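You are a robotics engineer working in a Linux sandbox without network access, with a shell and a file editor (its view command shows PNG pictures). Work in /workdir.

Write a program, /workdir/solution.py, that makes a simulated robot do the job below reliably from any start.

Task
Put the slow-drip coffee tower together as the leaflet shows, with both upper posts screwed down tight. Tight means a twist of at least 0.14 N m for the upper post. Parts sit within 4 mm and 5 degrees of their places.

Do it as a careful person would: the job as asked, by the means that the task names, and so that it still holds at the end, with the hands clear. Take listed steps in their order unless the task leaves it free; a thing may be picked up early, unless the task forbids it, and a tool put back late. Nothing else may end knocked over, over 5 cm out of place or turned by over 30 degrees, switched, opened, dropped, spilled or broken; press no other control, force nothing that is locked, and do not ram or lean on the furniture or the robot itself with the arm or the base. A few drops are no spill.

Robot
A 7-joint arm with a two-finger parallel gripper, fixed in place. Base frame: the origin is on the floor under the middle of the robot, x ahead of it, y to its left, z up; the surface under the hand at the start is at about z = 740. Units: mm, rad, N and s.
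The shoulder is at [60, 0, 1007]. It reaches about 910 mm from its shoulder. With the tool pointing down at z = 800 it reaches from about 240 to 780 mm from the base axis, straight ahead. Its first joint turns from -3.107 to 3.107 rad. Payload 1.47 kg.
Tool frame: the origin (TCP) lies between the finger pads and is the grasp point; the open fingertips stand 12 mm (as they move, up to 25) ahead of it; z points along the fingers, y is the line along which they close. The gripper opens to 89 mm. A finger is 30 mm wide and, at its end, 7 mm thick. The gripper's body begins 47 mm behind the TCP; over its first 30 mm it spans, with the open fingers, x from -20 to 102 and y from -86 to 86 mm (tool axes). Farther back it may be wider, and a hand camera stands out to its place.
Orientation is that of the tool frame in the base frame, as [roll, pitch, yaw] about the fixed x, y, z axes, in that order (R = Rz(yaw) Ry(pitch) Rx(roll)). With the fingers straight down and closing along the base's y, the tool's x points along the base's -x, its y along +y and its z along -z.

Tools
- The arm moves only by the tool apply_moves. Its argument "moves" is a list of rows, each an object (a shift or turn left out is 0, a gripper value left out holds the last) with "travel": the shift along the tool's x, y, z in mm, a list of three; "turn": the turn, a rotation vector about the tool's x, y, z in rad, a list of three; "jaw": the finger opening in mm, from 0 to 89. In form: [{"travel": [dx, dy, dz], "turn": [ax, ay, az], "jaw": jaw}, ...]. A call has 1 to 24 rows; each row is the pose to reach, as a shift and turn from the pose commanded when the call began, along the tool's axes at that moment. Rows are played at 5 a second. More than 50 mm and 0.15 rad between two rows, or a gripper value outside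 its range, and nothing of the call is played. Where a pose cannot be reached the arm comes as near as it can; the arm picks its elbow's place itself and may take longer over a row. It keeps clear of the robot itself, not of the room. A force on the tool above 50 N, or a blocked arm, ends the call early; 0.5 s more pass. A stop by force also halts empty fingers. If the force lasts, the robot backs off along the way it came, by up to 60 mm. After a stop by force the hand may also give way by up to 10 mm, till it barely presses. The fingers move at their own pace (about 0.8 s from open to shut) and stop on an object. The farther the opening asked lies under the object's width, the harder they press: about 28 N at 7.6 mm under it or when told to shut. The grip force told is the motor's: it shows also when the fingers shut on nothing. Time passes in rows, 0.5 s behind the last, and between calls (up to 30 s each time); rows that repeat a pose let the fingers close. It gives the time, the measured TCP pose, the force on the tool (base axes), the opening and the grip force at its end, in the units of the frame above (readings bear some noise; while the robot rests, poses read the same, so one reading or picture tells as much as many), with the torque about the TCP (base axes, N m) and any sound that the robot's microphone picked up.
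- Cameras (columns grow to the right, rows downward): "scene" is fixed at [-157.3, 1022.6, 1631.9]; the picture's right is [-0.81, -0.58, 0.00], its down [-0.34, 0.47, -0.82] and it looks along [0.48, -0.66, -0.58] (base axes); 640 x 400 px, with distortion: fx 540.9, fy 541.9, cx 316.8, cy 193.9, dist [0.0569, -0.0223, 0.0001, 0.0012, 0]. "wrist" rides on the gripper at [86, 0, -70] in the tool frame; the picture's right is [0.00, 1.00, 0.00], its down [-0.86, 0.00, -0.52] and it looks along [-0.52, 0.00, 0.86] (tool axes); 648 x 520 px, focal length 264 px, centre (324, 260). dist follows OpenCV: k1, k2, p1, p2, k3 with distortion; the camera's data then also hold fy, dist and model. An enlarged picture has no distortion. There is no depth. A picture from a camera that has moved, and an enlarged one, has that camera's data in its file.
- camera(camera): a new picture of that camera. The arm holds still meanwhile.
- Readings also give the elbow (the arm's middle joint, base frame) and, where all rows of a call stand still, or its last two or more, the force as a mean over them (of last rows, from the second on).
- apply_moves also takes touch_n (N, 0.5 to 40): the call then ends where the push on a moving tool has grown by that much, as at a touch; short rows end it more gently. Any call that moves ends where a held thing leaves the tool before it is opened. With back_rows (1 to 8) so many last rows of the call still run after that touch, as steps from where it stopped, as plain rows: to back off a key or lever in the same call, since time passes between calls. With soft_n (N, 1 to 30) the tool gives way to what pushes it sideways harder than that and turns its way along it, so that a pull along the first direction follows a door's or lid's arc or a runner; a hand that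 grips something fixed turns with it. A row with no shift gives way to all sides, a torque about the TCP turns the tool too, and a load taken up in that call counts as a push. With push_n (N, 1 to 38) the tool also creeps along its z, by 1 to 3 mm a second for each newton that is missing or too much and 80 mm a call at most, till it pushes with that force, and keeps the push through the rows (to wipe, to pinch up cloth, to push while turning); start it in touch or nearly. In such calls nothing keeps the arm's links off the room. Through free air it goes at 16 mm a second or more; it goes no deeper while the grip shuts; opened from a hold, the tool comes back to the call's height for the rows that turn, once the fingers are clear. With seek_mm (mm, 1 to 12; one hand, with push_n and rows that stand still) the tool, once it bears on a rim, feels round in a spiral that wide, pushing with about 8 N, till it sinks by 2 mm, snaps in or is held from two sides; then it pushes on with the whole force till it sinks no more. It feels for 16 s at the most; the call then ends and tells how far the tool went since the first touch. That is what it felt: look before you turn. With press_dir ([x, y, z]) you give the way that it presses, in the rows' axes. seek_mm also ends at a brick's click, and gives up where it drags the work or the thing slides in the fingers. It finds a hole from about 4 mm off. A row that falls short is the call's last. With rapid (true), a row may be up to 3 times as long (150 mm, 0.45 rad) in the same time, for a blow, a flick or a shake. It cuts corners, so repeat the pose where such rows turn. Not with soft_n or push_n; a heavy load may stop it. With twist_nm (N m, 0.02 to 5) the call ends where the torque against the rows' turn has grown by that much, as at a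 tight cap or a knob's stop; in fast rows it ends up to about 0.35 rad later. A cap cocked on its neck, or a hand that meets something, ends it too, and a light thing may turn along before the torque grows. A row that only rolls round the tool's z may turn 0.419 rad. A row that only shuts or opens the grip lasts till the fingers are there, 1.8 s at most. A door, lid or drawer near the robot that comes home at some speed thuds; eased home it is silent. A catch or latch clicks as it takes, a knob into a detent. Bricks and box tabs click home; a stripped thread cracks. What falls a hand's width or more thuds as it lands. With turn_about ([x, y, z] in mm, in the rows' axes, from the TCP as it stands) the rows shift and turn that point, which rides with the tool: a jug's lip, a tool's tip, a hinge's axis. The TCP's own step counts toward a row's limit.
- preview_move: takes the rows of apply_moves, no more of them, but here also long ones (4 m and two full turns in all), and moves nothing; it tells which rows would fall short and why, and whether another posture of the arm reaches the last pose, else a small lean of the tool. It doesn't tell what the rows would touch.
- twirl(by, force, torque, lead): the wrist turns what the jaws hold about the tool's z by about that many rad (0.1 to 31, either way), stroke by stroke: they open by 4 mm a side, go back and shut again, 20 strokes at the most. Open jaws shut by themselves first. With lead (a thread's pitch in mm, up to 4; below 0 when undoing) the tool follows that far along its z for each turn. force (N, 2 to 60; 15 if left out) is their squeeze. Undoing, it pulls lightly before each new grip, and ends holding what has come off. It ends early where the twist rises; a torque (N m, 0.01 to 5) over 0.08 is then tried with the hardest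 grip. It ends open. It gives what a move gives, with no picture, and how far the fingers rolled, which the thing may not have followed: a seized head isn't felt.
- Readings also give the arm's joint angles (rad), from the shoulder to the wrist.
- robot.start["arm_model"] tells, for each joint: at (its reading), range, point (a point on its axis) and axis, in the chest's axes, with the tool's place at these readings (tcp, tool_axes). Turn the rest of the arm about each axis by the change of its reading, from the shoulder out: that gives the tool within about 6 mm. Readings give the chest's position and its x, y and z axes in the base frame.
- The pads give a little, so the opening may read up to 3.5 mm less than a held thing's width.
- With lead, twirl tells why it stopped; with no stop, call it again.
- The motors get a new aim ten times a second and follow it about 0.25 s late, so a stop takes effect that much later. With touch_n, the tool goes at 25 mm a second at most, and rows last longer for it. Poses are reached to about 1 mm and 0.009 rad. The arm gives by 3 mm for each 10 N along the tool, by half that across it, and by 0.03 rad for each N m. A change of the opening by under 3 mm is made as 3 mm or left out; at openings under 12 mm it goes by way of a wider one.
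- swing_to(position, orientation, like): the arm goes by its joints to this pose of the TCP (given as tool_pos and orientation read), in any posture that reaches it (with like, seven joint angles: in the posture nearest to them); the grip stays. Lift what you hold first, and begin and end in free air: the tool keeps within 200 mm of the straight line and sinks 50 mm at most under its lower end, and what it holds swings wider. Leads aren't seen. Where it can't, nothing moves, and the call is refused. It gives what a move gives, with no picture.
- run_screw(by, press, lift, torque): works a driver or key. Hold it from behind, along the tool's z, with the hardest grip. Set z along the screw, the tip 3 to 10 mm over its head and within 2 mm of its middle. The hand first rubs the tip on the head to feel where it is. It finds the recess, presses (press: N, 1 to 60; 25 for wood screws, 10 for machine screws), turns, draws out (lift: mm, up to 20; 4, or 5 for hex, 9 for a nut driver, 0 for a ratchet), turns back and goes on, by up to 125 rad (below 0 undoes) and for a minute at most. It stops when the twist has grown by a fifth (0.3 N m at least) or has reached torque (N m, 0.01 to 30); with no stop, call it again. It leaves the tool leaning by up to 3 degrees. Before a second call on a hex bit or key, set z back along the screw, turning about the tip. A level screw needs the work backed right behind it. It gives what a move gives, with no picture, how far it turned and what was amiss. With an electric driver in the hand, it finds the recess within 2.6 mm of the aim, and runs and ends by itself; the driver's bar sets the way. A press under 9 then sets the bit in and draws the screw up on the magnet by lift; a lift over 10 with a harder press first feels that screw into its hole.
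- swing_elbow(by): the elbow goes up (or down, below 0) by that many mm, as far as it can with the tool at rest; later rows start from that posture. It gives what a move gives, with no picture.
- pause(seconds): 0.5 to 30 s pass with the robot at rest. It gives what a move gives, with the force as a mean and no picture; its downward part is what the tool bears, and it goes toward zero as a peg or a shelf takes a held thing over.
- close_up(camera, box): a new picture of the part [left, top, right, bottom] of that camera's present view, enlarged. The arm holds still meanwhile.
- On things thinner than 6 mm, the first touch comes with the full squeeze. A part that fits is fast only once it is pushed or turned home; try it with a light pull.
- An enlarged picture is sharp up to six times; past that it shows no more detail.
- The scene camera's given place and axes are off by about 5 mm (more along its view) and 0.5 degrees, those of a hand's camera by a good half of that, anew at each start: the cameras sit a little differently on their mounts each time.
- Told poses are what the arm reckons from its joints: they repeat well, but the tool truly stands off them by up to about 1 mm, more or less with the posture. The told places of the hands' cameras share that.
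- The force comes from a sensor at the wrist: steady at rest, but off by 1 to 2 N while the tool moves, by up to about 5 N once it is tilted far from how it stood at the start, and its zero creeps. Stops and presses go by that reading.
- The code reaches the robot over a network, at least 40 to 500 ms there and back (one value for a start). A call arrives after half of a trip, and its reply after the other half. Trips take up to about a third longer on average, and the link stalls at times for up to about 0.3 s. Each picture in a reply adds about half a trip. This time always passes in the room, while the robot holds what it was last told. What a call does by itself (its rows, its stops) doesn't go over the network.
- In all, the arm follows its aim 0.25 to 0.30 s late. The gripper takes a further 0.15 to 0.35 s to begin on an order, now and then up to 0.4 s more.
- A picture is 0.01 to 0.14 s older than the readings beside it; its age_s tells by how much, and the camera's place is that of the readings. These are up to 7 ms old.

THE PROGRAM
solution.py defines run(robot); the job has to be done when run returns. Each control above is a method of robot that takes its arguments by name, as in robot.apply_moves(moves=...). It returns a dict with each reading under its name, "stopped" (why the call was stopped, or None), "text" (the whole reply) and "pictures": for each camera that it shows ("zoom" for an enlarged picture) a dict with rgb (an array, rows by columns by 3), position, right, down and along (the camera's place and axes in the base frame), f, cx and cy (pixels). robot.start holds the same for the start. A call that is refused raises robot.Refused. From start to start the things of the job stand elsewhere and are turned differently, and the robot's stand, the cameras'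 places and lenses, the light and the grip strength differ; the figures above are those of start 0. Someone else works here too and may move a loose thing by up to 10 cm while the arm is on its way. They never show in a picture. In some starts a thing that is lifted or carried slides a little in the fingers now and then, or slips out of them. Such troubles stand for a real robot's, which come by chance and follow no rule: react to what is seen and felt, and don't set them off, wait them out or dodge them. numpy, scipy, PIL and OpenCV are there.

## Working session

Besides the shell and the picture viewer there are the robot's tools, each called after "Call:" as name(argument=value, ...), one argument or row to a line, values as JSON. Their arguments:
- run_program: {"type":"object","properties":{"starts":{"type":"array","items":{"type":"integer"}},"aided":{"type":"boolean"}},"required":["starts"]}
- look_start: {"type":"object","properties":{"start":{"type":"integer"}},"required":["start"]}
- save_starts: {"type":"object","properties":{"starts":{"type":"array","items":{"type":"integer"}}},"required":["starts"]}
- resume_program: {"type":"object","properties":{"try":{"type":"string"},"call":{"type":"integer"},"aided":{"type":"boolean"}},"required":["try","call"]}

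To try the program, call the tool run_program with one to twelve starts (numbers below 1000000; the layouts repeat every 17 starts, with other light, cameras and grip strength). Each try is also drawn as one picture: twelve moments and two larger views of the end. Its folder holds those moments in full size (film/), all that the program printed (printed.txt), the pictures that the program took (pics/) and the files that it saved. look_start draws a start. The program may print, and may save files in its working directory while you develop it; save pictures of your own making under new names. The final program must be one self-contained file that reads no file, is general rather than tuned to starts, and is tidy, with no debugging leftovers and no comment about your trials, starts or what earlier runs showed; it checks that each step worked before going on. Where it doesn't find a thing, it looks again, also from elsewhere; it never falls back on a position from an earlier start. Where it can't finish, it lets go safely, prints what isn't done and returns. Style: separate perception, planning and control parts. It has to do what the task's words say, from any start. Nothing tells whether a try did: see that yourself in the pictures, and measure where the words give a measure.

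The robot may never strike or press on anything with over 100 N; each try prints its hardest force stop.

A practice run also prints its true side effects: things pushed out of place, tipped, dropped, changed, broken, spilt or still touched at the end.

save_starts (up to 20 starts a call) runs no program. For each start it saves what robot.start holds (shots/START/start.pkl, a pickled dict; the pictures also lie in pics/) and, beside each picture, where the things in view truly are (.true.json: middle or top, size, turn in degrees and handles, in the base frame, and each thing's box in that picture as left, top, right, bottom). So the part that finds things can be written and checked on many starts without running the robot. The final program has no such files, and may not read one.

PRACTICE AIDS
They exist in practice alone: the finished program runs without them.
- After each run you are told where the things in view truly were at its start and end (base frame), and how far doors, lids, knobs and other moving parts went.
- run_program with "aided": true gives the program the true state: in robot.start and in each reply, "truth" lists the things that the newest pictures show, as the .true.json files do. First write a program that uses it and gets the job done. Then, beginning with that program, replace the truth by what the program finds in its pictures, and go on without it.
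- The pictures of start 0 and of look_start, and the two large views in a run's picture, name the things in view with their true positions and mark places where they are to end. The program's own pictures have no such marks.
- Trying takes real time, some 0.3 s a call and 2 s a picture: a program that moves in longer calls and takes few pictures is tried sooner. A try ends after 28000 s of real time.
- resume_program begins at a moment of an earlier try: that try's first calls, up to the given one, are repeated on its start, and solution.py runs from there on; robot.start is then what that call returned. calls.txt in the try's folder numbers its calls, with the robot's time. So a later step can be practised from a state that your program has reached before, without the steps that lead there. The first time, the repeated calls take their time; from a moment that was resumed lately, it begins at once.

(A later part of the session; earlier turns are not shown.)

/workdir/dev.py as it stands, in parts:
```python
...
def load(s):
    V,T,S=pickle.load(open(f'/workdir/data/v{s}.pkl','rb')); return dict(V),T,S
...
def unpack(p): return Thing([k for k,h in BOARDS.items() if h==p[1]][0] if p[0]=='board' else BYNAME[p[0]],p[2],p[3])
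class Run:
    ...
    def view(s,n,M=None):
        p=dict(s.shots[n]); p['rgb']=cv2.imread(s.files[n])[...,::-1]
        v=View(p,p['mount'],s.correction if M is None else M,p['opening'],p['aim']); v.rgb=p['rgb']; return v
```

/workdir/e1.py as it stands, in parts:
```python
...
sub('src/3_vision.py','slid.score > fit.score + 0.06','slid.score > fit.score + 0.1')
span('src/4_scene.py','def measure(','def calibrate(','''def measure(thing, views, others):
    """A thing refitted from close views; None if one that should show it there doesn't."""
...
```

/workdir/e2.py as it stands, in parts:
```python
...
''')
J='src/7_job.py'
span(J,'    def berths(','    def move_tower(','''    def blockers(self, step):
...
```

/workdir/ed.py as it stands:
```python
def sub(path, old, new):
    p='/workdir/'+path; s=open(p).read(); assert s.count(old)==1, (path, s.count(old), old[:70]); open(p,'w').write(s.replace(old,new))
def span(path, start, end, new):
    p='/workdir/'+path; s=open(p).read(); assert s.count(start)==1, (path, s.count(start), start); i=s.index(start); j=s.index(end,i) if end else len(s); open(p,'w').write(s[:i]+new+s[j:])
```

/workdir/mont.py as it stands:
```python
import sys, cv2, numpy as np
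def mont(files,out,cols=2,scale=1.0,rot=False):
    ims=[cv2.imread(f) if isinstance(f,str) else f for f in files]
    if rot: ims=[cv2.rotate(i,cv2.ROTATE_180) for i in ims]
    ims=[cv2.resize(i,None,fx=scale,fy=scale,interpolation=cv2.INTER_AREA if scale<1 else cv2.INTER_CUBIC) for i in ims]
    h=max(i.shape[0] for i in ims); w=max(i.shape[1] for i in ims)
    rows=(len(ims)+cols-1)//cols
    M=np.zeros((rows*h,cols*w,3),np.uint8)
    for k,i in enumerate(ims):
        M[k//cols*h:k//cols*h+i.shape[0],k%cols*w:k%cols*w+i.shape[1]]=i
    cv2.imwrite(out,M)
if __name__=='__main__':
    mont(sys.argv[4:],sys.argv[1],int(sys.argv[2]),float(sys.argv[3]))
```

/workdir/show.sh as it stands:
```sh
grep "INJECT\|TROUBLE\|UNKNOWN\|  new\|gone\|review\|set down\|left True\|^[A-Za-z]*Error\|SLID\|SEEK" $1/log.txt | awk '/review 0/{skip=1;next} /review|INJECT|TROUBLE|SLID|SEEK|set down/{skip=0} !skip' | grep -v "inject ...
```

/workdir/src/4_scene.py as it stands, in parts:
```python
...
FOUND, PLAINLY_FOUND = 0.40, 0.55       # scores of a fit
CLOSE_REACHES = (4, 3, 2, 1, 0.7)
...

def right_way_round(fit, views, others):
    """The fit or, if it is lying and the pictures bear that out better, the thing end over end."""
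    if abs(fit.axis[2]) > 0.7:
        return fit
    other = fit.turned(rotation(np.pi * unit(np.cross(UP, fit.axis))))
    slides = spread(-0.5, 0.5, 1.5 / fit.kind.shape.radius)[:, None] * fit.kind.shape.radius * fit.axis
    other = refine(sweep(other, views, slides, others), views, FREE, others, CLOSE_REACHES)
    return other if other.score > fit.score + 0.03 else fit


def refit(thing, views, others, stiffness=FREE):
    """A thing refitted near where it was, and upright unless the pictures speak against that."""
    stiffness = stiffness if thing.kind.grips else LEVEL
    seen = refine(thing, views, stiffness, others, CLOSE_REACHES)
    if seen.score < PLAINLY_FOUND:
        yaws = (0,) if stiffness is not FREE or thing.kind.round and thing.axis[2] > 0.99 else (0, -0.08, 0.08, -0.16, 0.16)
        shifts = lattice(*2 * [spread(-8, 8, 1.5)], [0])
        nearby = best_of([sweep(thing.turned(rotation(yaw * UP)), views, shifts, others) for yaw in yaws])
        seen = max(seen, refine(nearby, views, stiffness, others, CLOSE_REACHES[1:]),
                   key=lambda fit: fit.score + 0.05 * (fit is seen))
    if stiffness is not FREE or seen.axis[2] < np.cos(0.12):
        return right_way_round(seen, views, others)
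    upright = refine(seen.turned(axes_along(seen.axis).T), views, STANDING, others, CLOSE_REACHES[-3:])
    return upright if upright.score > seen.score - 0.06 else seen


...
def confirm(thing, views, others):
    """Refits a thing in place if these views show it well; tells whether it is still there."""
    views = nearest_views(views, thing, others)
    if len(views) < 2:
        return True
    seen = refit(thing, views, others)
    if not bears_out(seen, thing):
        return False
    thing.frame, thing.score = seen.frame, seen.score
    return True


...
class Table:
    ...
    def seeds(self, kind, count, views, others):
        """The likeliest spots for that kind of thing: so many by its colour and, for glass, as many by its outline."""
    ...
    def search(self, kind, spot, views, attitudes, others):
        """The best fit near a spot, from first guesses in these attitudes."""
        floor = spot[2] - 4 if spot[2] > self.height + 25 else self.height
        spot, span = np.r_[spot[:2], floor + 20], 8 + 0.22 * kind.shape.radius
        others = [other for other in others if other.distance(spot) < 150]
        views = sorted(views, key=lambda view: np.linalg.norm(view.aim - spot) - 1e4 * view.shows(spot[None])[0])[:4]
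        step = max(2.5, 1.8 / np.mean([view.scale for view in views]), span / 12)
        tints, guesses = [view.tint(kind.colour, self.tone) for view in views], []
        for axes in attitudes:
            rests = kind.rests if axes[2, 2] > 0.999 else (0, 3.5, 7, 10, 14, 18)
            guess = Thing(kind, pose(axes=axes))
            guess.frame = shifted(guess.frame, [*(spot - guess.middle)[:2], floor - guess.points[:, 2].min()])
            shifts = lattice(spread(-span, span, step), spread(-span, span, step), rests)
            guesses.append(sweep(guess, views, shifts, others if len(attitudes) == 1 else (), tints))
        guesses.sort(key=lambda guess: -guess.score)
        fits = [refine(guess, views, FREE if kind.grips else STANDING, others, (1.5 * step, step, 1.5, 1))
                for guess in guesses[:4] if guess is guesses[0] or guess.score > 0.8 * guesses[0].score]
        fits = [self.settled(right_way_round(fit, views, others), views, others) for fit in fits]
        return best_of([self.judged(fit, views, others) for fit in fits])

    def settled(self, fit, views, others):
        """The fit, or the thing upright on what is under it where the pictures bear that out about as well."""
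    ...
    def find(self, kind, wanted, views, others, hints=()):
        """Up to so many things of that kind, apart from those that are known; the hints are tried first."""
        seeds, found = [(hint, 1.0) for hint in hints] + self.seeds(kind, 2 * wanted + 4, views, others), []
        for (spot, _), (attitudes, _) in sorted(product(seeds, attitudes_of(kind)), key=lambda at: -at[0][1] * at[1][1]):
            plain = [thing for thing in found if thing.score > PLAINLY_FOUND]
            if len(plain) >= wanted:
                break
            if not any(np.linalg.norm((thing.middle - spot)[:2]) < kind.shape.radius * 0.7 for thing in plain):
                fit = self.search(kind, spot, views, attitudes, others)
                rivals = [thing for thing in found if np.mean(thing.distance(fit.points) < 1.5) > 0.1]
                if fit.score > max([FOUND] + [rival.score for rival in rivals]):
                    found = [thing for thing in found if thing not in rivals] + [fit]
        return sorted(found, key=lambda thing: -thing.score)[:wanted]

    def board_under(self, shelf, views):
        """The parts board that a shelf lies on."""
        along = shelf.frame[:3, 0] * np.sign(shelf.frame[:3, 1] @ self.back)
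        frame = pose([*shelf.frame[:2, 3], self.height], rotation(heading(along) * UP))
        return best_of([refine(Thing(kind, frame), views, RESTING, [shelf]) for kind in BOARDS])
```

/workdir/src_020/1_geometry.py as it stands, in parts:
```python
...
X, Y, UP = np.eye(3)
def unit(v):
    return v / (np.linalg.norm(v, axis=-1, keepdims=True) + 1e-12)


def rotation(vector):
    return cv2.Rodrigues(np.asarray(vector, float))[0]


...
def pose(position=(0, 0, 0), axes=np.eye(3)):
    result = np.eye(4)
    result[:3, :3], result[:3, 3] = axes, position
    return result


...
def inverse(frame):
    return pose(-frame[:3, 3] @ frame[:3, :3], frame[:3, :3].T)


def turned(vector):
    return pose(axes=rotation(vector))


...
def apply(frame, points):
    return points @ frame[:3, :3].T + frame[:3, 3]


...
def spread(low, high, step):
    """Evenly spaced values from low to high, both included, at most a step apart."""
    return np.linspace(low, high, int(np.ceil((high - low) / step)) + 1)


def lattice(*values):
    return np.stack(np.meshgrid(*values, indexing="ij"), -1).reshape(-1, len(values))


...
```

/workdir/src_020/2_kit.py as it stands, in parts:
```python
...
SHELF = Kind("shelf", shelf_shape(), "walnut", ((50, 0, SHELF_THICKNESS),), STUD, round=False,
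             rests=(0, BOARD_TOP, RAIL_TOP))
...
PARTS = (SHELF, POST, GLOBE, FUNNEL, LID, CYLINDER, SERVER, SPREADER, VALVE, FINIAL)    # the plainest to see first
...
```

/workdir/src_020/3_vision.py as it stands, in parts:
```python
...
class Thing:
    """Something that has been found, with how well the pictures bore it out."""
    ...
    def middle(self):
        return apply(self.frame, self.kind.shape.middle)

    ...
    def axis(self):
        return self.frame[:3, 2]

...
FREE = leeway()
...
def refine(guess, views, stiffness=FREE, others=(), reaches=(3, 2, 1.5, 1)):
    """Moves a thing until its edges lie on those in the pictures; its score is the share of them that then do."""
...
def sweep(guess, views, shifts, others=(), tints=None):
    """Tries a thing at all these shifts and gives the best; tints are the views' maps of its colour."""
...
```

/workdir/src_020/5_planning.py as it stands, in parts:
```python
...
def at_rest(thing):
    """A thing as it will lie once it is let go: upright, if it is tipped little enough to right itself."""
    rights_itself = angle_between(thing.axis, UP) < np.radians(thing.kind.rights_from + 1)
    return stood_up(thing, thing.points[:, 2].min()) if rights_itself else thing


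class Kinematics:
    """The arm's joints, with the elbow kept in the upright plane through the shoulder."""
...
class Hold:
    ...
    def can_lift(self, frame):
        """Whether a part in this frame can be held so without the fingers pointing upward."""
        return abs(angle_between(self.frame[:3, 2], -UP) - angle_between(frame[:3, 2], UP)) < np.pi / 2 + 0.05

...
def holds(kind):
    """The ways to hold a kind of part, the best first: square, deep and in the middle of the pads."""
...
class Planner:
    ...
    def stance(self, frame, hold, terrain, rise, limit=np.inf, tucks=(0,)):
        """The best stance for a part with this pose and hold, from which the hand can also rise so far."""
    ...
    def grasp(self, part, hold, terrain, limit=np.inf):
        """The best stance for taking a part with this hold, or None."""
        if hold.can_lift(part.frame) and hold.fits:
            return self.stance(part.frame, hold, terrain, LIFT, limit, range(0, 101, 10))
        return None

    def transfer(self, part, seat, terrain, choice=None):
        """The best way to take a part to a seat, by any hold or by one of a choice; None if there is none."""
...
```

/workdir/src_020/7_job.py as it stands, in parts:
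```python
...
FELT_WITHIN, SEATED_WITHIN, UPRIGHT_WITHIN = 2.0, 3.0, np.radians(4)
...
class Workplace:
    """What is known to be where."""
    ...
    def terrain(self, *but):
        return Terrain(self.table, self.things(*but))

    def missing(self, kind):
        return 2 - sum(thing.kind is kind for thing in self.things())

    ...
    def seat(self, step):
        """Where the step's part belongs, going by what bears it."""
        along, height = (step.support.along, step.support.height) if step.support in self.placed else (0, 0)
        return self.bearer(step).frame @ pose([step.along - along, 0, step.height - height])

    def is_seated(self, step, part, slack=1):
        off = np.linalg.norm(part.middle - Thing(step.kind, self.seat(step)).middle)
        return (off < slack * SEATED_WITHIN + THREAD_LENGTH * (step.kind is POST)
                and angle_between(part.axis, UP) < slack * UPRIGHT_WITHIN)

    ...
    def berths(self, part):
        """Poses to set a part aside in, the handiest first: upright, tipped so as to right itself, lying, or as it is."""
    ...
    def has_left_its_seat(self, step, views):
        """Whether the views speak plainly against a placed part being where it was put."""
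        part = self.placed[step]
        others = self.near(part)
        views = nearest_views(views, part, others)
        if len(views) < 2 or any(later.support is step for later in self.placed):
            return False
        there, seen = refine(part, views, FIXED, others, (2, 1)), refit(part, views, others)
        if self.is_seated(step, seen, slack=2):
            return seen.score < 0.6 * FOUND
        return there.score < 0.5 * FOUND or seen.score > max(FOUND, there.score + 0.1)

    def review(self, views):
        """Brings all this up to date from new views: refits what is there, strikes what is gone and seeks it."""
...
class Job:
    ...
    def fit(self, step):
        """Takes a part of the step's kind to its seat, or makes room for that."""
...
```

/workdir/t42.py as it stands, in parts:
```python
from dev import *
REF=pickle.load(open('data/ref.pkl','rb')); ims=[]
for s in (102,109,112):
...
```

```bash
cd /workdir && cat > t43.py <<'E'
from dev import *
import re
for d in sys.argv[1:]:
    txt=open(glob.glob(f'runs/{d}')[0]+'/log.txt').read(); out=[]
    for blk in txt.split('STEP ')[1:]:
        m=re.search(r'seated \w+ d \[([^\]]*)\]',blk)
        if m: v=np.array(m[1].split(),float); out.append(f'{blk[:3]} {v[0]:.1f},{v[1]:.1f}')
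    print(d,' '.join(out))
    r=Run(d); print('   ',' '.join(f'{t.kind.name[:3]} {np.hypot(abs(l[0])-min((0,45,108),key=lambda a:abs(a-abs(l[0]))),l[1]):.1f}' for t in r.placed for l in [apply(inverse(r.base.frame),t.middle)]))
E
python3 t43.py 020_start112 020_start111 020_start110 020_start104; grep "left " runs/020_start112/log.txt | cut -c1-140 | tail -12
```

```text
020_start112 ser -0.3,-0.7 ser 0.2,0.1 fun 0.3,0.2 fun -0.4,-0.4 she 0.5,0.9 pos -1.8,-1.9 pos -0.9,-0.3 cyl 0.1,0.6 cyl 0.2,-0.2 spr 0.7,0.9 spr 0.3,0.3 she 0.4,0.2 val -0.1,0.1 val 0.2,0.2 fin 0.0,-0.5 fin -0.8,-0.3 glo 0.3,0.5 glo -0.6,0.4 lid -0.6,0.0 lid -0.4,-0.0
    ser 0.7 ser 0.1 fun 0.7 fun 0.1 she 0.9 pos 1.2 pos 0.7 cyl 1.6 cyl 0.4 spr 1.6 spr 0.4 she 0.5 val 0.6 val 1.2 fin 1.2 fin 0.7 glo 1.4 glo 1.0 lid 1.4 lid 1.0
020_start111 ser 0.5,0.4 ser 0.3,-0.4 fun 0.3,-0.5 fun 0.0,-0.4 she -0.1,-0.1 pos -1.0,-3.0 pos -1.9,-2.5 cyl -0.8,-2.5 cyl 0.0,0.6 spr 1.4,0.4 spr -1.0,-0.1 she 0.3,0.8 val 1.1,0.4 val 0.3,0.7 fin -0.3,0.2 fin -0.3,0.6 glo 0.1,0.2 glo 0.0,-0.9 lid 0.2,0.3 lid 0.8,0.6
    ser 0.7 ser 0.5 fun 0.7 fun 0.5 she 3.3 pos 0.2 pos 0.4 cyl 2.7 cyl 2.4 spr 2.7 spr 2.4 she 1.2 val 1.6 val 1.8 fin 0.2 fin 0.4 glo 1.8 glo 1.7 lid 1.9 lid 1.7
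020_start110 ser 0.1,0.4 ser 0.2,0.4 fun -0.2,-0.6 fun -0.8,-0.8 she -0.2,-0.4 pos -1.7,-2.4 pos -2.0,-2.3 cyl 0.3,0.4 cyl 0.3,0.9 spr -0.3,-0.2 spr -0.5,-0.4 she 0.1,0.3 val 0.6,0.1 val 0.1,0.4 fin -0.7,0.1 fin -0.1,0.1 glo 0.3,0.3 glo -0.8,-0.0 lid -0.0,-0.2 lid 0.6,0.6
    ser 0.3 ser 0.4 fun 0.3 fun 0.4 she 0.3 pos 0.2 pos 0.2 cyl 0.8 cyl 1.1 spr 0.8 spr 1.1 she 0.4 val 0.4 val 1.1 fin 0.2 fin 0.2 glo 0.9 glo 1.2 lid 0.9 lid 1.2
020_start104 ser 0.5,0.3 ser -0.0,-0.1 fun -0.6,0.1 fun -0.1,-0.4 she 0.2,0.5 pos -3.0,-0.9 pos 0.1,-0.3 cyl 0.8,0.0 cyl 0.8,-0.1 spr 0.4,-0.3 spr 0.9,-0.2 she -0.4,0.3 val 0.9,0.1 val 0.8,0.0 fin -0.1,0.1 fin 0.1,-0.0 glo 0.1,-0.2 glo -0.2,0.1 lid -1.3,-0.3 lid 0.4,-0.5
    ser 0.3 ser 0.4 fun 0.3 fun 0.4 she 0.8 pos 0.6 pos 0.3 cyl 1.5 cyl 1.6 spr 1.5 spr 1.6 she 0.5 val 1.3 val 1.1 fin 0.6 fin 0.3 glo 1.5 glo 0.9 lid 1.5 lid 0.9
[1572 559 c743]     left False lid -45.0 there 0.72 d [-0.93 -0.09 -0.67] [ 0. -0. -0.] score 0.73
[1572 560 c743]     left False globe 45.0 there 0.58 d [-0.28 -0.25 -1.17] [ 0. -0.  0.] score 0.65
[1572 560 c743]     left False globe -45.0 there 0.55 d [-0.44 -0.25 -1.01] [ 0. -0.  0.] score 0.63
[1572 560 c743]     left False finial 108.0 there 0.69 d [-0.57 -0.3  -0.1 ] [ 0. -0. -0.] score 0.71
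[1572 560 c743]     left False finial -108.0 there 0.59 d [-0.07 -0.08  0.49] [ 0. -0. -0.] score 0.61
[1572 561 c743]     left False shelf 0 there 0.77 d [-0.22  0.29 -0.44] [ 0. -0.  0.] score 0.80
[1572 561 c743]     left False spreader 45.0 there 0.38 d [ 0.97  1.44 -0.72] [ 0. -0.  0.] score 0.59
[1572 562 c743]     left False spreader -45.0 there 0.34 d [ 0.99  1.34 -0.59] [ 0. -0.  0.] score 0.55
[1572 562 c743]     left False cylinder 45.0 there 0.39 d [ 0.49  0.96 -0.35] [ 0. -0. -0.] score 0.45
[1572 563 c743]     left False cylinder -45.0 there 0.44 d [0.2  0.68 0.31] [ 0. -0. -0.] score 0.47
[1572 563 c743]     left False shelf 0 there 0.82 d [ 0.15  0.06 -0.17] [ 0.  -0.   0.1] score 0.84
[1572 563 c743]     left False funnel 45.0 there 0.72 d [-0.52 -0.4   0.32] [ 0. -0.  0.] score 0.79
```

```bash
cd /workdir && awk '/STEP shelf/{n++} n==1' runs/020_start111/log.txt | cut -c1-170 | head -90; grep "left " runs/020_start111/log.txt | cut -c1-140 | grep "shelf\|cyl\|spr"
```

```text
[379 134 c174] STEP shelf 0
[379 135 c174]   take shelf [183.2 678.5 762.5] tilt 0.0 score 0.77 costs 2.3 0.9 0.5 foot [-50.     0.    22.12] ax [ 0.  0. -1.]
[395 136 c182]     measure shelf [52, 53] d [ 0.29  0.06 -0.09] [ 0.  0. -0.] score 0.77
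[401 136 c185]     taken 49.9
[410 136 c190]     measure base [54, 55] d [-0.04 -0.05  0.14] [ 0. -0. -0.] score 0.55
[410 136 c191]     hand 56 d [-0.19  0.06 -0.3 ] [-0.  -0.1 -0.2] score 0.79
[414 137 c194]     hand 57 d [-0.01  0.08 -0.03] [-0.  -0.  -0.1] score 0.77
[421 137 c196]     lower from [-0.7   0.09 27.98] to [ 0.3   0.09 -0.22] calls 1 49.9
[424 137 c199]     seated True d [-0.15 -0.09  0.03] [-0.  0. -0.] score 0.82
[424 137 c199] STEP post -108.0
[424 137 c199]   take post [616.3 143.1 803. ] tilt 0.0 score 0.76 costs 0.6 0.4 0.4 foot [-0.    0.   65.99] ax [ 0.  0. -1.]
[434 137 c205]     measure post [59, 60] d [-0.35  0.13 -0.73] [-0.  0. -0.] score 0.75
[441 137 c208]     taken 20.1
[452 138 c214]     measure base [61, 62] d [ 0.34 -0.02  0.09] [ 0. -0.  0.] score 0.51
[452 138 c215]     hand 63 d [-0.29 -0.16 -0.29] [-0.  -0.1  0. ] score 0.68
[457 138 c218]     hand 64 d [ 0.4  -0.29  0.71] [ 0.   0.8 -0. ] score 0.74
[463 138 c221]     lower from [ 0.08  0.11 19.59] to [-0.62 -0.09  3.59] calls 2 19.5
[468 138 c224]     seated True d [-1.04 -2.96  0.01] [ 0. -0. -0.] score 0.63
[539 139 c228]   NOTE: None ['fingers rolled: 18.85', 'strokes: 7'] [0.0, 0.4, 0.2] [239.3, 301.0, 900.1] 29.1
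[581 139 c229]   NOTE: the twist at the wrist rose to the torque asked for ['fingers rolled: 6.336', 'strokes: 5'] [-0.2, 1.0, -0.1] [239.4, 301.2, 899.2] 29.4
[591 139 c237]     measure post [66, 67] d [ 0.16 -0.38 -0.53] [0. 0. 0.] score 0.76
[591 139 c237] STEP post 108.0
[591 139 c237]   take post [ 71.6 686.9 803.1] tilt 0.0 score 0.78 costs 0.6 0.4 0.4 foot [-0.    0.   65.99] ax [ 0.  0. -1.]
[605 140 c246]     measure post [68, 69] d [-0.09 -0.19 -0.63] [-0.  0.  0.] score 0.76
[613 140 c249]     taken 19.2
[622 140 c254]     measure base [70, 71] d [0.31 0.04 0.04] [ 0.  -0.   0.1] score 0.60
[622 140 c255]     hand 72 d [ 0.4   0.93 -0.05] [-0.   0.1 -0. ] score 0.56
[627 141 c258]     hand 73 d [-0.87 -0.72  0.37] [ 0.   0.5 -0. ] score 0.73
[634 141 c262]     lower from [ 0.18 -0.71 19.38] to [-0.92 -1.11  4.48] calls 3 19.2
[640 141 c265]     seated True d [-1.94 -2.54  0.  ] [0. 0. 0.] score 0.63
[710 141 c269]   NOTE: None ['fingers rolled: 19.024', 'strokes: 7'] [0.0, 0.9, 0.0] [368.9, 474.5, 900.3] 29.1
[745 141 c270]   NOTE: the twist at the wrist rose to the torque asked for ['fingers rolled: 5.411', 'strokes: 4'] [-0.5, 1.3, 0.1] [368.5, 474.7, 898.0] 29.1
[758 141 c278]     measure post [75, 76] d [-0.08 -0.13 -0.11] [-0.  0.  0.] score 0.76
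[758 141 c278] STEP cylinder -45.0
[758 142 c278]   take cylinder [131.7 626.8 786.2] tilt 0.0 score 0.68 costs 0.6 0.4 0.5 foot [-0.    0.   59.44] ax [ 0.  0. -1.]
[771 142 c287]     measure cylinder [77, 78] d [-0.08 -0.02  0.25] [-0. -0.  0.] score 0.72
[778 142 c290]     taken 42.5
[786 143 c296]     measure shelf [79, 80] d [-0.41 -0.27  0.11] [ 0.  -0.  -0.1] score 0.89
[786 143 c297]     hand 81 d [-1.24  0.01  1.43] [-0.  -0.2 -0. ] score 0.76
[791 144 c300]     hand 82 d [-0.06  0.23 -0.05] [-0. -0.  0.] score 0.76
[797 144 c303]     lower from [ 0.1   0.18 23.16] to [-0.1  -0.32 12.26] calls 2 42.5
[815 144 c304]   NOTE: None ['the tool went since the first touch: [-1.1, -3.0, 0.0]'] [-0.6, -2.1, 7.7] [276.5, 349.1, 877.5] 42.5
[815 144 c304]     SEEK 10.0 to [-1.2  -3.52 -0.84] 42.5
[820 144 c307]     seated True d [-0.77 -2.52 -0.05] [-0.  0.  0.] score 0.71
[820 144 c307] STEP cylinder 45.0
[820 145 c307]   take cylinder [634.2  34.9 774.2] tilt 0.0 score 0.65 costs 1.0 0.5 0.5 foot [-13.72   0.    67.14] ax [ 0.26  0.   -0.97]
[831 145 c312]     swing True [ 0.68  0.04 -0.5   2.39 -0.18  0.49  0.55] [ 0.18  0.04  0.    2.39 -0.22  0.49  0.59]
[834 146 c316]     measure cylinder [84, 85] d [-0.45  0.09 -0.86] [-0. -0.  0.] score 0.80
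[841 146 c319]     taken 43.7
[854 146 c327]     measure shelf [86, 87] d [-0.28 -2.96 -0.41] [-0.   0.   0.4] score 0.84
[854 147 c328]     hand 88 d [-0.41  0.56 -0.36] [0.  0.4 0. ] score 0.73
[859 147 c331]     hand 89 d [-0.19 -0.23 -0.16] [ 0.  -0.2  0. ] score 0.68
[865 147 c333]     lower from [-0.06  0.23 23.88] to [ 0.14  0.13 -0.02] calls 1 42.8
[869 147 c336]     seated True d [ 0.    0.55 -0.03] [-0.  0. -0.] score 0.70
[869 147 c336] STEP spreader -45.0
[869 153 c336]   take spreader [517.4  44.  763.1] tilt 0.0 score 0.78 costs 1.9 0.5 1.8 foot [-0.    0.   41.42] ax [ 0.  0. -1.]
[887 153 c344]     measure spreader [91, 92] d [-0.25  0.17  0.01] [ 0. -0. -0.] score 0.86
[893 153 c347]     taken 11.5
[907 154 c355]     measure cylinder [93, 94] d [-0.51 -2.3  -0.07] [ 0. -0.  0.] score 0.71
[907 154 c356]     hand 95 d [0.06 0.27 0.05] [-0.   0.2 -0. ] score 0.83
[912 154 c359]     hand 96 d [-0.15 -0.27 -0.13] [ 0.   0.1 -0. ] score 0.85
[917 154 c361]     lower from [ 0.07  0.11 19.6 ] to [ 0.77  1.01 -0.2 ] calls 1 11.5
[921 154 c364]     seated True d [ 1.35  0.42 -0.01] [-0.  0.  0.] score 0.85
[921 154 c364] STEP spreader 45.0
[921 162 c364]   take spreader [ 50.9 774.  753.1] tilt 0.0 score 0.64 costs 3.1 0.5 1.8 foot [-22.     0.    38.47] ax [ 0.5   0.   -0.87]
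[942 163 c373]     measure spreader [98, 99] d [ 0.17 -0.07 -0.44] [-0.  0.  0.] score 0.90
[948 163 c376]     taken 12.1
[961 163 c386]     measure cylinder [100, 101] d [ 0.    0.88 -0.09] [ 0.  0. -0.] score 0.73
[961 163 c387]     hand 102 d [ 0.18 -0.    0.19] [ 0.  -0.1  0. ] score 0.74
[965 164 c390]     hand 103 d [-0.02  0.13 -0.02] [ 0.  -0.1  0. ] score 0.70
[971 164 c392]     lower from [-0.09  0.04 18.43] to [ 0.21  0.04 -0.37] calls 1 12.1
[974 164 c395]     seated True d [-1.   -0.11 -0.01] [-0.  0. -0.] score 0.85
[1438 225 c652]     left False shelf 0 there 0.81 d [ 0.18 -0.38 -0.58] [-0.  0. -0.] score 0.85
[1438 226 c652]     left False spreader 45.0 there 0.36 d [0.32 2.46 0.37] [-0.  0. -0.] score 0.67
[1438 227 c652]     left False spreader -45.0 there 0.39 d [1.87 3.27 0.  ] [-0.  0. -0.] score 0.63
[1438 227 c652]     left False cylinder 45.0 there 0.33 d [1.   2.7  0.51] [-0.  0.  0.] score 0.54
[1438 228 c652]     left False cylinder -45.0 there 0.34 d [0.47 3.16 0.15] [-0.  0.  0.] score 0.55
[1438 228 c652]     left False shelf 0 there 0.41 d [0.61 2.99 0.24] [-0.   0.  -0.3] score 0.85
```

```bash
cd /workdir && cat > tmp/e.py <<'E'
from ed import *
span('src/4_scene.py','def right_way_round(','def refit(','''def lengthwise(fit, views, others):
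    """The fit or, if the pictures bear that out better, a long thing slid along itself or a lying one end over end."""
    if not fit.kind.round:
        slides = lattice(spread(-15, 15, 1.5), spread(-3, 3, 1.5), [0]) @ fit.frame[:3, :3].T
        guesses = [Thing(fit.kind, fit.frame @ pose(far * X)) for far in range(-120, 121, 30) if fit.kind.grips]
    else:
        slides = spread(-0.5, 0.5, 1.5 / fit.kind.shape.radius)[:, None] * fit.kind.shape.radius * fit.axis
        guesses = [fit.turned(rotation(np.pi * unit(np.cross(UP, fit.axis))))] * bool(abs(fit.axis[2]) < 0.7)
    rivals = [refine(sweep(guess, views, slides, others), views, FREE, others, CLOSE_REACHES) for guess in guesses]
    return max([fit] + rivals, key=lambda thing: thing.score + 0.03 * (thing is fit))


''')
sub('src/4_scene.py','''    if stiffness is not FREE or seen.axis[2] < np.cos(0.12):
        return right_way_round(seen, views, others)
''','''    if stiffness is not FREE:
        return seen
    seen = lengthwise(seen, views, others)
    if seen.axis[2] < np.cos(0.12):
        return seen
''')
sub('src/4_scene.py','self.settled(right_way_round(fit, views, others), views, others)','self.settled(lengthwise(fit, views, others), views, others)')
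sub('src/4_scene.py','self.seeds(kind, 2 * wanted + 4, views, others), []','self.seeds(kind, 14, views, others), []')
sub('src/4_scene.py','thing.frame, thing.score = seen.frame, seen.score\n','thing.frame, thing.score = seen.frame, max(thing.score, seen.score)\n')
sub('src/7_job.py','''        if self.is_seated(step, seen, slack=2):
''','''        if self.is_seated(step, seen, slack=2) or np.linalg.norm(seen.middle - part.middle) < SEATED_WITHIN:
''')
E
PYTHONPATH=. python3 tmp/e.py; cat > t44.py <<'E'
from dev import *
REF=pickle.load(open('data/ref.pkl','rb'))
# the first survey redone offline
for d in sys.argv[1:]:
    s=int(d.split('start')[1]); t0=time.time()
    r=Run(d,'before0'); vs=[r.view(n) for n in r.views]; wide=[r.view(n) for n in range(5)]
    P=Workplace(); P.table,P.base=r.table,r.base
    P.loose=P.table.find(SHELF,2,wide,[P.base]); sh=[round(t.score,2) for t in P.loose]
    P.boards=[P.table.board_under(t,wide) for t in P.loose]; bs=[round(t.score,2) for t in P.boards]; t1=time.time()
    P.review(vs); ref=[unpack(p) for p in REF[s%17][3]]
    print(s,sh,bs,f'{t1-t0:.0f}+{time.time()-t1:.0f}s','missing',[k.name for k in PARTS if P.missing(k)],[(t.kind.name,t.middle.round(),round(t.score,2),round(e)) for t in P.loose for e in [min(np.linalg.norm(o.middle-t.middle) for o in ref if o.kind is t.kind)] if e>5 or t.score<PLAINLY_FOUND],flush=True)
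E
(python3 t44.py 020_start10{2,3,4,5,6,7} > tmp/o1 2>&1 & python3 t44.py 020_start1{08,09,10,11,12,13} > tmp/o2 2>&1; wait); cat tmp/o1 tmp/o2
```

```text
Still running in the background as job /tmp/bash_jobs.1000/c9f8d875f26e (pid 2755).
```

```bash
cd /workdir && cat tmp/o1 tmp/o2; top -bn1 | head -12; bash show.sh runs/020_start105 | head -30
```

```text
102 [np.float64(0.82), np.float64(0.79)] [0.57, 0.71] 5+21s missing [] []
103 [np.float64(0.81), np.float64(0.76)] [0.57, 0.52] 5+189s missing [] [('server', array([433., 199., 773.]), np.float64(0.52), 1)]
104 [np.float64(0.84), np.float64(0.81)] [0.65, 0.56] 5+14s missing [] []
105 [np.float64(0.81), np.float64(0.81)] [0.58, 0.69] 5+70s missing [] []
106 [np.float64(0.82), np.float64(0.81)] [0.56, 0.55] 5+15s missing [] []
107 [np.float64(0.82), np.float64(0.78)] [0.64, 0.52] 5+212s missing [] [('server', array([433., 199., 773.]), np.float64(0.54), 1), ('server', array([ 14., 500., 763.]), np.float64(0.49), 2)]
108 [np.float64(0.86), np.float64(0.83)] [0.56, 0.62] 5+19s missing [] []
109 [np.float64(0.82), np.float64(0.8)] [0.65, 0.5] 5+80s missing [] [('spreader', array([412., 539., 760.]), np.float64(0.54), 1)]
110 [np.float64(0.82), np.float64(0.79)] [0.57, 0.56] 5+60s missing [] [('lid', array([600., 176., 764.]), np.float64(0.49), 0)]
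111 [np.float64(0.84), np.float64(0.8)] [0.71, 0.58] 5+67s missing [] []
top - 23:07:12 up  1:52,  0 users,  load average: 1.57, 1.69, 1.22
Tasks: 83 total, 2 running, 81 sleep, 0 d-sleep, 0 stopped, 0 zombie
%Cpu(s): 50.0 us,  0.0 sy,  0.0 ni, 50.0 id,  0.0 wa,  0.0 hi,  0.0 si,  0.0 st 
MiB Mem :   3984.7 total,   3127.9 free,    743.8 used,    348.7 buff/cache     
MiB Swap:      0.0 total,      0.0 free,      0.0 used.   3240.9 avail Mem 

  PID USER      PR  NI    VIRT    RES    SHR S  %CPU  %MEM     TIME+ COMMAND
 2762 agent     20   0  751604 451080  50136 R  99.3  11.1   9:43.33 python3.13
    1 root      10 -10   65760  13492  10124 S   0.0   0.3   0:31.71 process_a+
    2 root      20   0       0      0      0 S   0.0   0.0   0:00.00 kthreadd
    3 root      20   0       0      0      0 S   0.0   0.0   0:00.00 pool_work+
    4 root       0 -20       0      0      0 I   0.0   0.0   0:00.00 kworker/R+
[915] SLID 109 d [0.38 0.35 4.03] [-0. 0.1 -0.1] score 0.76
[945] TROUBLE a valve is not where it was [557.5 -13.1 818.9] 35.9
[964] new valve [480. 11.4 751.9] tilt 64.9 score 0.49
[964] gone valve [558.3 -13.2 757.3] tilt 0.0 score 0.68
[1184] set down [549.2 -3.5 750.34] [-0.02 1. 0. ]
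[1277] set down [553.7 -3.5 750.34] [-0.02 1. 0. ]
[1361] set down [549.2 -3.5 750.34] [-0.02 1. 0. ]
[1452] set down [549.2 -3.5 750.34] [-0.02 1. 0. ]
[1540] set down [549.2 -3.5 750.34] [-0.02 1. 0. ]
[1628] set down [549.2 -3.5 750.34] [-0.02 1. 0. ]
[1716] set down [549.2 -3.5 750.34] [-0.02 1. 0. ]
```

```bash
cd /workdir && cat > t45.py <<'E'
from dev import *
def workplace(r):
    P=Workplace(); P.table,P.base,P.boards,P.loose=r.table,r.base,r.boards,r.loose
    raw=pickle.load(open(f'{r.d}/{r.name}.pkl','rb'))['placed']
    for (k,a,h,_),t in zip(raw,r.placed): P.placed[next(s for s in P.steps if (s.kind.name,s.along,s.height)==(k,a,h))]=t
    return P
if __name__=='__main__':
  r=Run('020_start105','end'); r.name='end'; P=workplace(r); pl=Planner(Kinematics(r.start))
  step=next(s for s in P.steps if s not in P.placed); seat=P.seat(step); print(step.kind.name,seat[:3,3]); part=[t for t in P.loose if t.kind is step.kind][0]; print(part.middle,part.axis)
  ter=P.terrain(part)
  H=[h for h in holds(part.kind) if h.fits]; print(len(H),Counter(round(np.degrees(np.arctan2(h.frame[0,2],-h.frame[2,2]))) for h in H))
  ang=lambda h:round(np.degrees(np.arctan2(h.frame[0,2],-h.frame[2,2])))
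  print('grasp',Counter(ang(h) for h in H if pl.grasp(part,h,ter)))
  print('seat',Counter(ang(h) for h in H if h.can_lift(seat) and pl.stance(seat,h,ter,25)))
  for b in P.berths(part)[:14]:
    t=pl.transfer(part,b,ter); u=pl.transfer(at_rest(Thing(part.kind,b)),seat,ter); print(b[:3,3],b[:3,2],t and ang(t.hold),u and ang(u.hold))
E
python3 t45.py; grep -B3 -A12 "STEP finial" runs/020_start105/log.txt | cut -c1-150 | head -50; cat tmp/o2 | tail -2
```

```text
finial [627.01 153.59 926.15]
[550.31   8.56 749.79] [-0.02  1.    0.  ]
1093 Counter({135: 52, -135: 52, 15: 50, -15: 50, 165: 50, -165: 50, 45: 48, -45: 48, 0: 45, 60: 44, -60: 44, 75: 44, -75: 44, 105: 44, -105: 44, 120: 44, -120: 44, 30: 43, -30: 43, 150: 43, -150: 43, 90: 42, -90: 42, -180: 40})
grasp Counter({90: 12, 105: 11, -75: 7, -90: 7})
seat Counter({0: 10, 15: 2, -15: 2, 45: 2, -45: 2, 30: 1, -30: 1})
[544.47   9.   740.34] [0. 0. 1.] None 0
[544.55   5.74 742.93] [-0.    0.26  0.97] None 0
[544.45  12.26 742.93] [ 0.   -0.26  0.97] None 0
[546.84   6.73 742.93] [-0.19  0.18  0.97] None 0
[546.77  11.34 742.93] [-0.18 -0.19  0.97] None 0
[547.76   9.05 742.93] [-0.26 -0.    0.97] None 0
[541.24   8.95 742.93] [0.26 0.   0.97] None 0
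[544.6    2.73 745.34] [-0.01  0.5   0.87] None 0
[544.4   15.27 745.34] [ 0.01 -0.5   0.87] None 0
[549.01   4.64 745.34] [-0.36  0.35  0.87] None 0
[548.86  13.51 745.34] [-0.35 -0.36  0.87] None 0
[550.77   9.1  745.34] [-0.5  -0.01  0.87] None 0
[538.23   8.9  745.34] [0.5  0.01 0.87] None 0
[544.71  -3.5  750.34] [-0.02  1.    0.  ] -75 None
[1082 184 c493]     hand 130 d [-0.08 -0.23 -0.07] [ 0.   0.1 -0. ] score 0.77
[1087 184 c495]     lower from [-0.76 -0.13 23.05] to [-0.06 -0.03 -1.65] calls 1 24.6
[1091 184 c498]     seated True d [ 1.23  0.4  -0.02] [-0.  0. -0.] score 0.60
[1091 184 c498] STEP finial -108.0
[1091 188 c498]   take finial [504.  573.1 752.9] tilt 0.0 score 0.74 costs 2.3 2.4 3.5 foot [-7.    0.   28.99] ax [ 0.  0. -1.]
[1108 189 c506]     measure finial [132, 133] d [-0.9  -0.08  0.9 ] [ 0. -0.  0.] score 0.81
[1113 189 c509]     taken 19.5
[1123 189 c515]     measure post [134, 135] d [ 0.88 -0.55  0.47] [ 0. -0.  0.] score 0.76
[1123 189 c516]     hand 136 d [-0.48  0.81  1.26] [ 0.   0.1 -0. ] score 0.71
[1127 190 c519]     hand 137 d [-0.12  0.08 -0.13] [-0.  0.  0.] score 0.81
[1132 190 c521]     lower from [-0.34  0.03 20.24] to [-0.24  0.03  0.54] calls 1 19.5
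[1136 190 c524]     seated True d [-0.79  0.06 -0.  ] [ 0. -0. -0.] score 0.79
[1136 190 c524] STEP finial 108.0
[1136 225 c524]   take finial [ 535.7 -346.7  749.7] tilt 91.5 score 0.70 costs 3.9 2.4 3.8 foot [16.5   0.   22.99] ax [-1.  0. -0.]
[1179 226 c533]     measure finial [139, 140] d [-0.17 -0.83  0.34] [-1.4  0.  -0.8] score 0.88
[1184 226 c536]     taken 18.3
[1184 226 c536]   set down [549.2   -3.5  750.34] [-0.02  1.    0.  ]
[1196 226 c542]     hand 141 d [0.37 0.55 0.32] [ 0.  -0.1  0. ] score 0.81
[1202 226 c544]     lower from [ 0.48 -0.01 22.35] to [ 0.58 -0.21 -0.45] calls 1 18.3
[1230 229 c561] review 3 views 142-145 base [520.66 133.06 739.96] mount [0.91 1.36 1.19] missing []
[1230 229 c561] STEP finial 108.0
[1230 277 c561]   take finial [550.2   8.3 749.5] tilt 89.9 score 0.55 costs 3.6 1.4 1.5 foot [-4.1   0.   23.77] ax [-0.97  0.   -0.26]
[1271 278 c567]     measure finial [146, 147] d [-0.31  0.79 -0.12] [-0.  -0.  -0.2] score 0.87
[1277 278 c570]     taken 18.3
[1277 278 c570]   set down [553.7   -3.5  750.34] [-0.02  1.    0.  ]
[1282 278 c574]     hand 148 d [-0.2   0.52 -0.21] [-0.   0.1  0. ] score 0.80
[1288 278 c576]     lower from [ 0.15 -0.38 22.26] to [ 0.65  0.02 -1.14] calls 1 18.3
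[1312 281 c590] review 4 views 149-152 base [520.72 133.41 739.73] mount [0.91 1.36 1.19] missing []
[1312 281 c590] STEP finial 108.0
[1312 324 c590]   take finial [554.8   8.1 749.5] tilt 89.7 score 0.54 costs 3.6 1.5 1.5 foot [-4.1   0.   23.77] ax [-0.97  0.   -0.26]
[1356 324 c598]     measure finial [153, 154] d [-0.56  0.52 -0.19] [-0.2 -0.  -0.1] score 0.87
[1361 324 c601]     taken 18.3
[1361 324 c601]   set down [549.2   -3.5  750.34] [-0.02  1.    0.  ]
[1367 324 c605]     hand 155 d [-0.14  0.35 -0.15] [-0.   0.1  0. ] score 0.82
[1373 324 c607]     lower from [-0.26  0.15 22.29] to [ 0.24  0.25 -1.11] calls 1 18.3
[1400 327 c623] review 5 views 156-159 base [520.72 133.51 739.9 ] mount [0.91 1.36 1.19] missing []
[1400 327 c623] STEP finial 108.0
[1400 373 c623]   take finial [549.8   8.5 749.8] tilt 89.7 score 0.57 costs 3.3 1.5 1.5 foot [-1.82  0.   23.95] ax [-0.97  0.   -0.26]
[1446 373 c633]     measure finial [160, 161] d [-0.58  0.43  0.05] [-0.2 -0.   0.2] score 0.84
[1452 373 c636]     taken 18.3
[1452 373 c636]   set down [549.2   -3.5  750.34] [-0.02  1.    0.  ]
[1458 374 c640]     hand 162 d [0.02 0.5  0.03] [-0.   0.1  0. ] score 0.80
[1463 374 c642]     lower from [-0.09  0.21 22.09] to [ 0.61 -0.09 -0.31] calls 1 18.3
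[1490 376 c658] review 6 views 163-166 base [520.53 133.31 740.14] mount [0.91 1.36 1.19] missing []
[1490 376 c658] STEP finial 108.0
[1490 420 c658]   take finial [550.    8.4 749.8] tilt 89.9 score 0.57 costs 3.3 1.5 1.5 foot [-1.82  0.   23.95] ax [-0.97  0.   -0.26]
[1535 420 c666]     measure finial [167, 168] d [-0.49  0.46 -0.36] [-0.1 -0.   0.2] score 0.87
[1540 420 c669]     taken 18.3
[1540 420 c669]   set down [549.2   -3.5  750.34] [-0.02  1.    0.  ]
[1546 421 c673]     hand 169 d [-0.22  0.43 -0.23] [-0.   0.1  0. ] score 0.81
112 [np.float64(0.8), np.float64(0.73)] [0.49, 0.65] 5+338s missing [] [('globe', array([660., 174., 777.]), np.float64(0.53), 0), ('cylinder', array([273., 627., 786.]), np.float64(0.51), 0), ('cylinder', array([834.,  42., 761.]), np.float64(0.5), 0), ('server', array([521., 159., 773.]), np.float64(0.53), 0), ('server', array([199., 435., 770.]), np.float64(0.48), 0)]
113 [np.float64(0.82), np.float64(0.8)] [0.57, 0.72] 5+23s missing [] []
```

```bash
cd /workdir && sed -i 's/P.berths(part)\[:14\]/P.berths(part)[13:]/; s/print(b\[:3,3\],b\[:3,2\],t and ang(t.hold),u and ang(u.hold))/print(b[:3,3],b[:3,2],t and ang(t.hold),u and ang(u.hold),dict(Counter(ang(h) for h in H if abs(ang(h))<70 and pl.grasp(Thing(part.kind,b),h,ter))))/' t45.py && time python3 t45.py | tail -13
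```

```text
[544.71  -3.5  750.34] [-0.02  1.    0.  ] -75 None {}
[544.29  21.5  750.34] [ 0.02 -1.    0.  ] 90 None {-60: 6}
[553.48   0.31 750.34] [-0.72  0.7   0.  ] -75 None {}
[553.19  17.98 750.34] [-0.7  -0.72  0.  ] -75 None {60: 6, -60: 6, -45: 3}
[557.     9.21 750.34] [-1.   -0.02  0.  ] -75 None {-30: 5, -45: 7, -60: 6}
[532.     8.79 750.34] [1.   0.02 0.  ] 90 None {60: 6}
[544.68  -1.81 756.46] [-0.01  0.87 -0.5 ] None None {}
[544.32  19.81 756.46] [ 0.01 -0.87 -0.5 ] -90 None {}
[552.27   1.48 756.46] [-0.62  0.6  -0.5 ] 105 None {}
[552.02  16.77 756.46] [-0.6  -0.62 -0.5 ] 90 None {}
[555.31   9.18 756.46] [-0.87 -0.01 -0.5 ] -75 None {-60: 11}
[533.69   8.82 756.46] [ 0.87  0.01 -0.5 ] 90 None {}
[544.73  -3.5  750.34] [-0.02  1.    0.  ] -75 None {}
real	1m19.232s
user	1m19.140s
sys	0m0.084s
```

```bash
cd /workdir && for f in runs/01[5-9]*/log.txt runs/020*/log.txt; do grep -A4 "take finial.*tilt [6-9][0-9]\." $f | grep "take\b\|set down" | head -2 | sed "s|^|${f:5:12} |" | cut -c1-160; done; grep -A1 "STEP finial" runs/017_start3/log.txt | cut -c1-150
```

```text
015_start0/l [1026 97 c472]   take finial [ 555.  -399.1  749.4] tilt 91.8 score 0.66 costs 3.9 2.4 5.2 foot [18.    0.   21.49] ax [-1.  0. -0.]
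015_start0/l [1106 101 c513]   take finial [ 554.7 -397.3  749.7] tilt 90.7 score 0.52 costs 3.9 1.7 5.2 foot [18.    0.   21.49] ax [-1.  0. -0.]
017_start1/l [1144 171 c486]   take finial [715.7 139.6 749.4] tilt 89.5 score 0.70 costs 3.9 4.8 2.0 foot [-16.5    0.    22.99] ax [1. 0. 0.]
017_start1/l [1181 171 c498]   set down [196.94 389.91 745.34] [ 0.44 -0.23  0.87]
019_start14/ [1194 265 c541]   take finial [378.6 446.5 749.7] tilt 90.4 score 0.59 costs 3.3 2.0 2.1 foot [-9.5   0.   24.09] ax [-0.5   0.   -0.87]
019_start14/ [1234 266 c556]   set down [ 391.93 -342.27  754.94] [0.32 0.38 0.87]
020_start103 [1150 250 c492]   take finial [715.6 137.9 749.4] tilt 90.0 score 0.67 costs 3.9 2.0 4.9 foot [16.5   0.   21.49] ax [-1.  0. -0.]
020_start103 [1256 302 c549]   take finial [ 28.6 741.4 749.3] tilt 89.6 score 0.57 costs 4.3 4.0 1.5 foot [-16.18   0.    20.53] ax [0.97 0.   0.26]
020_start105 [1136 225 c524]   take finial [ 535.7 -346.7  749.7] tilt 91.5 score 0.70 costs 3.9 2.4 3.8 foot [16.5   0.   22.99] ax [-1.  0. -0.]
020_start105 [1184 226 c536]   set down [549.2   -3.5  750.34] [-0.02  1.    0.  ]
```

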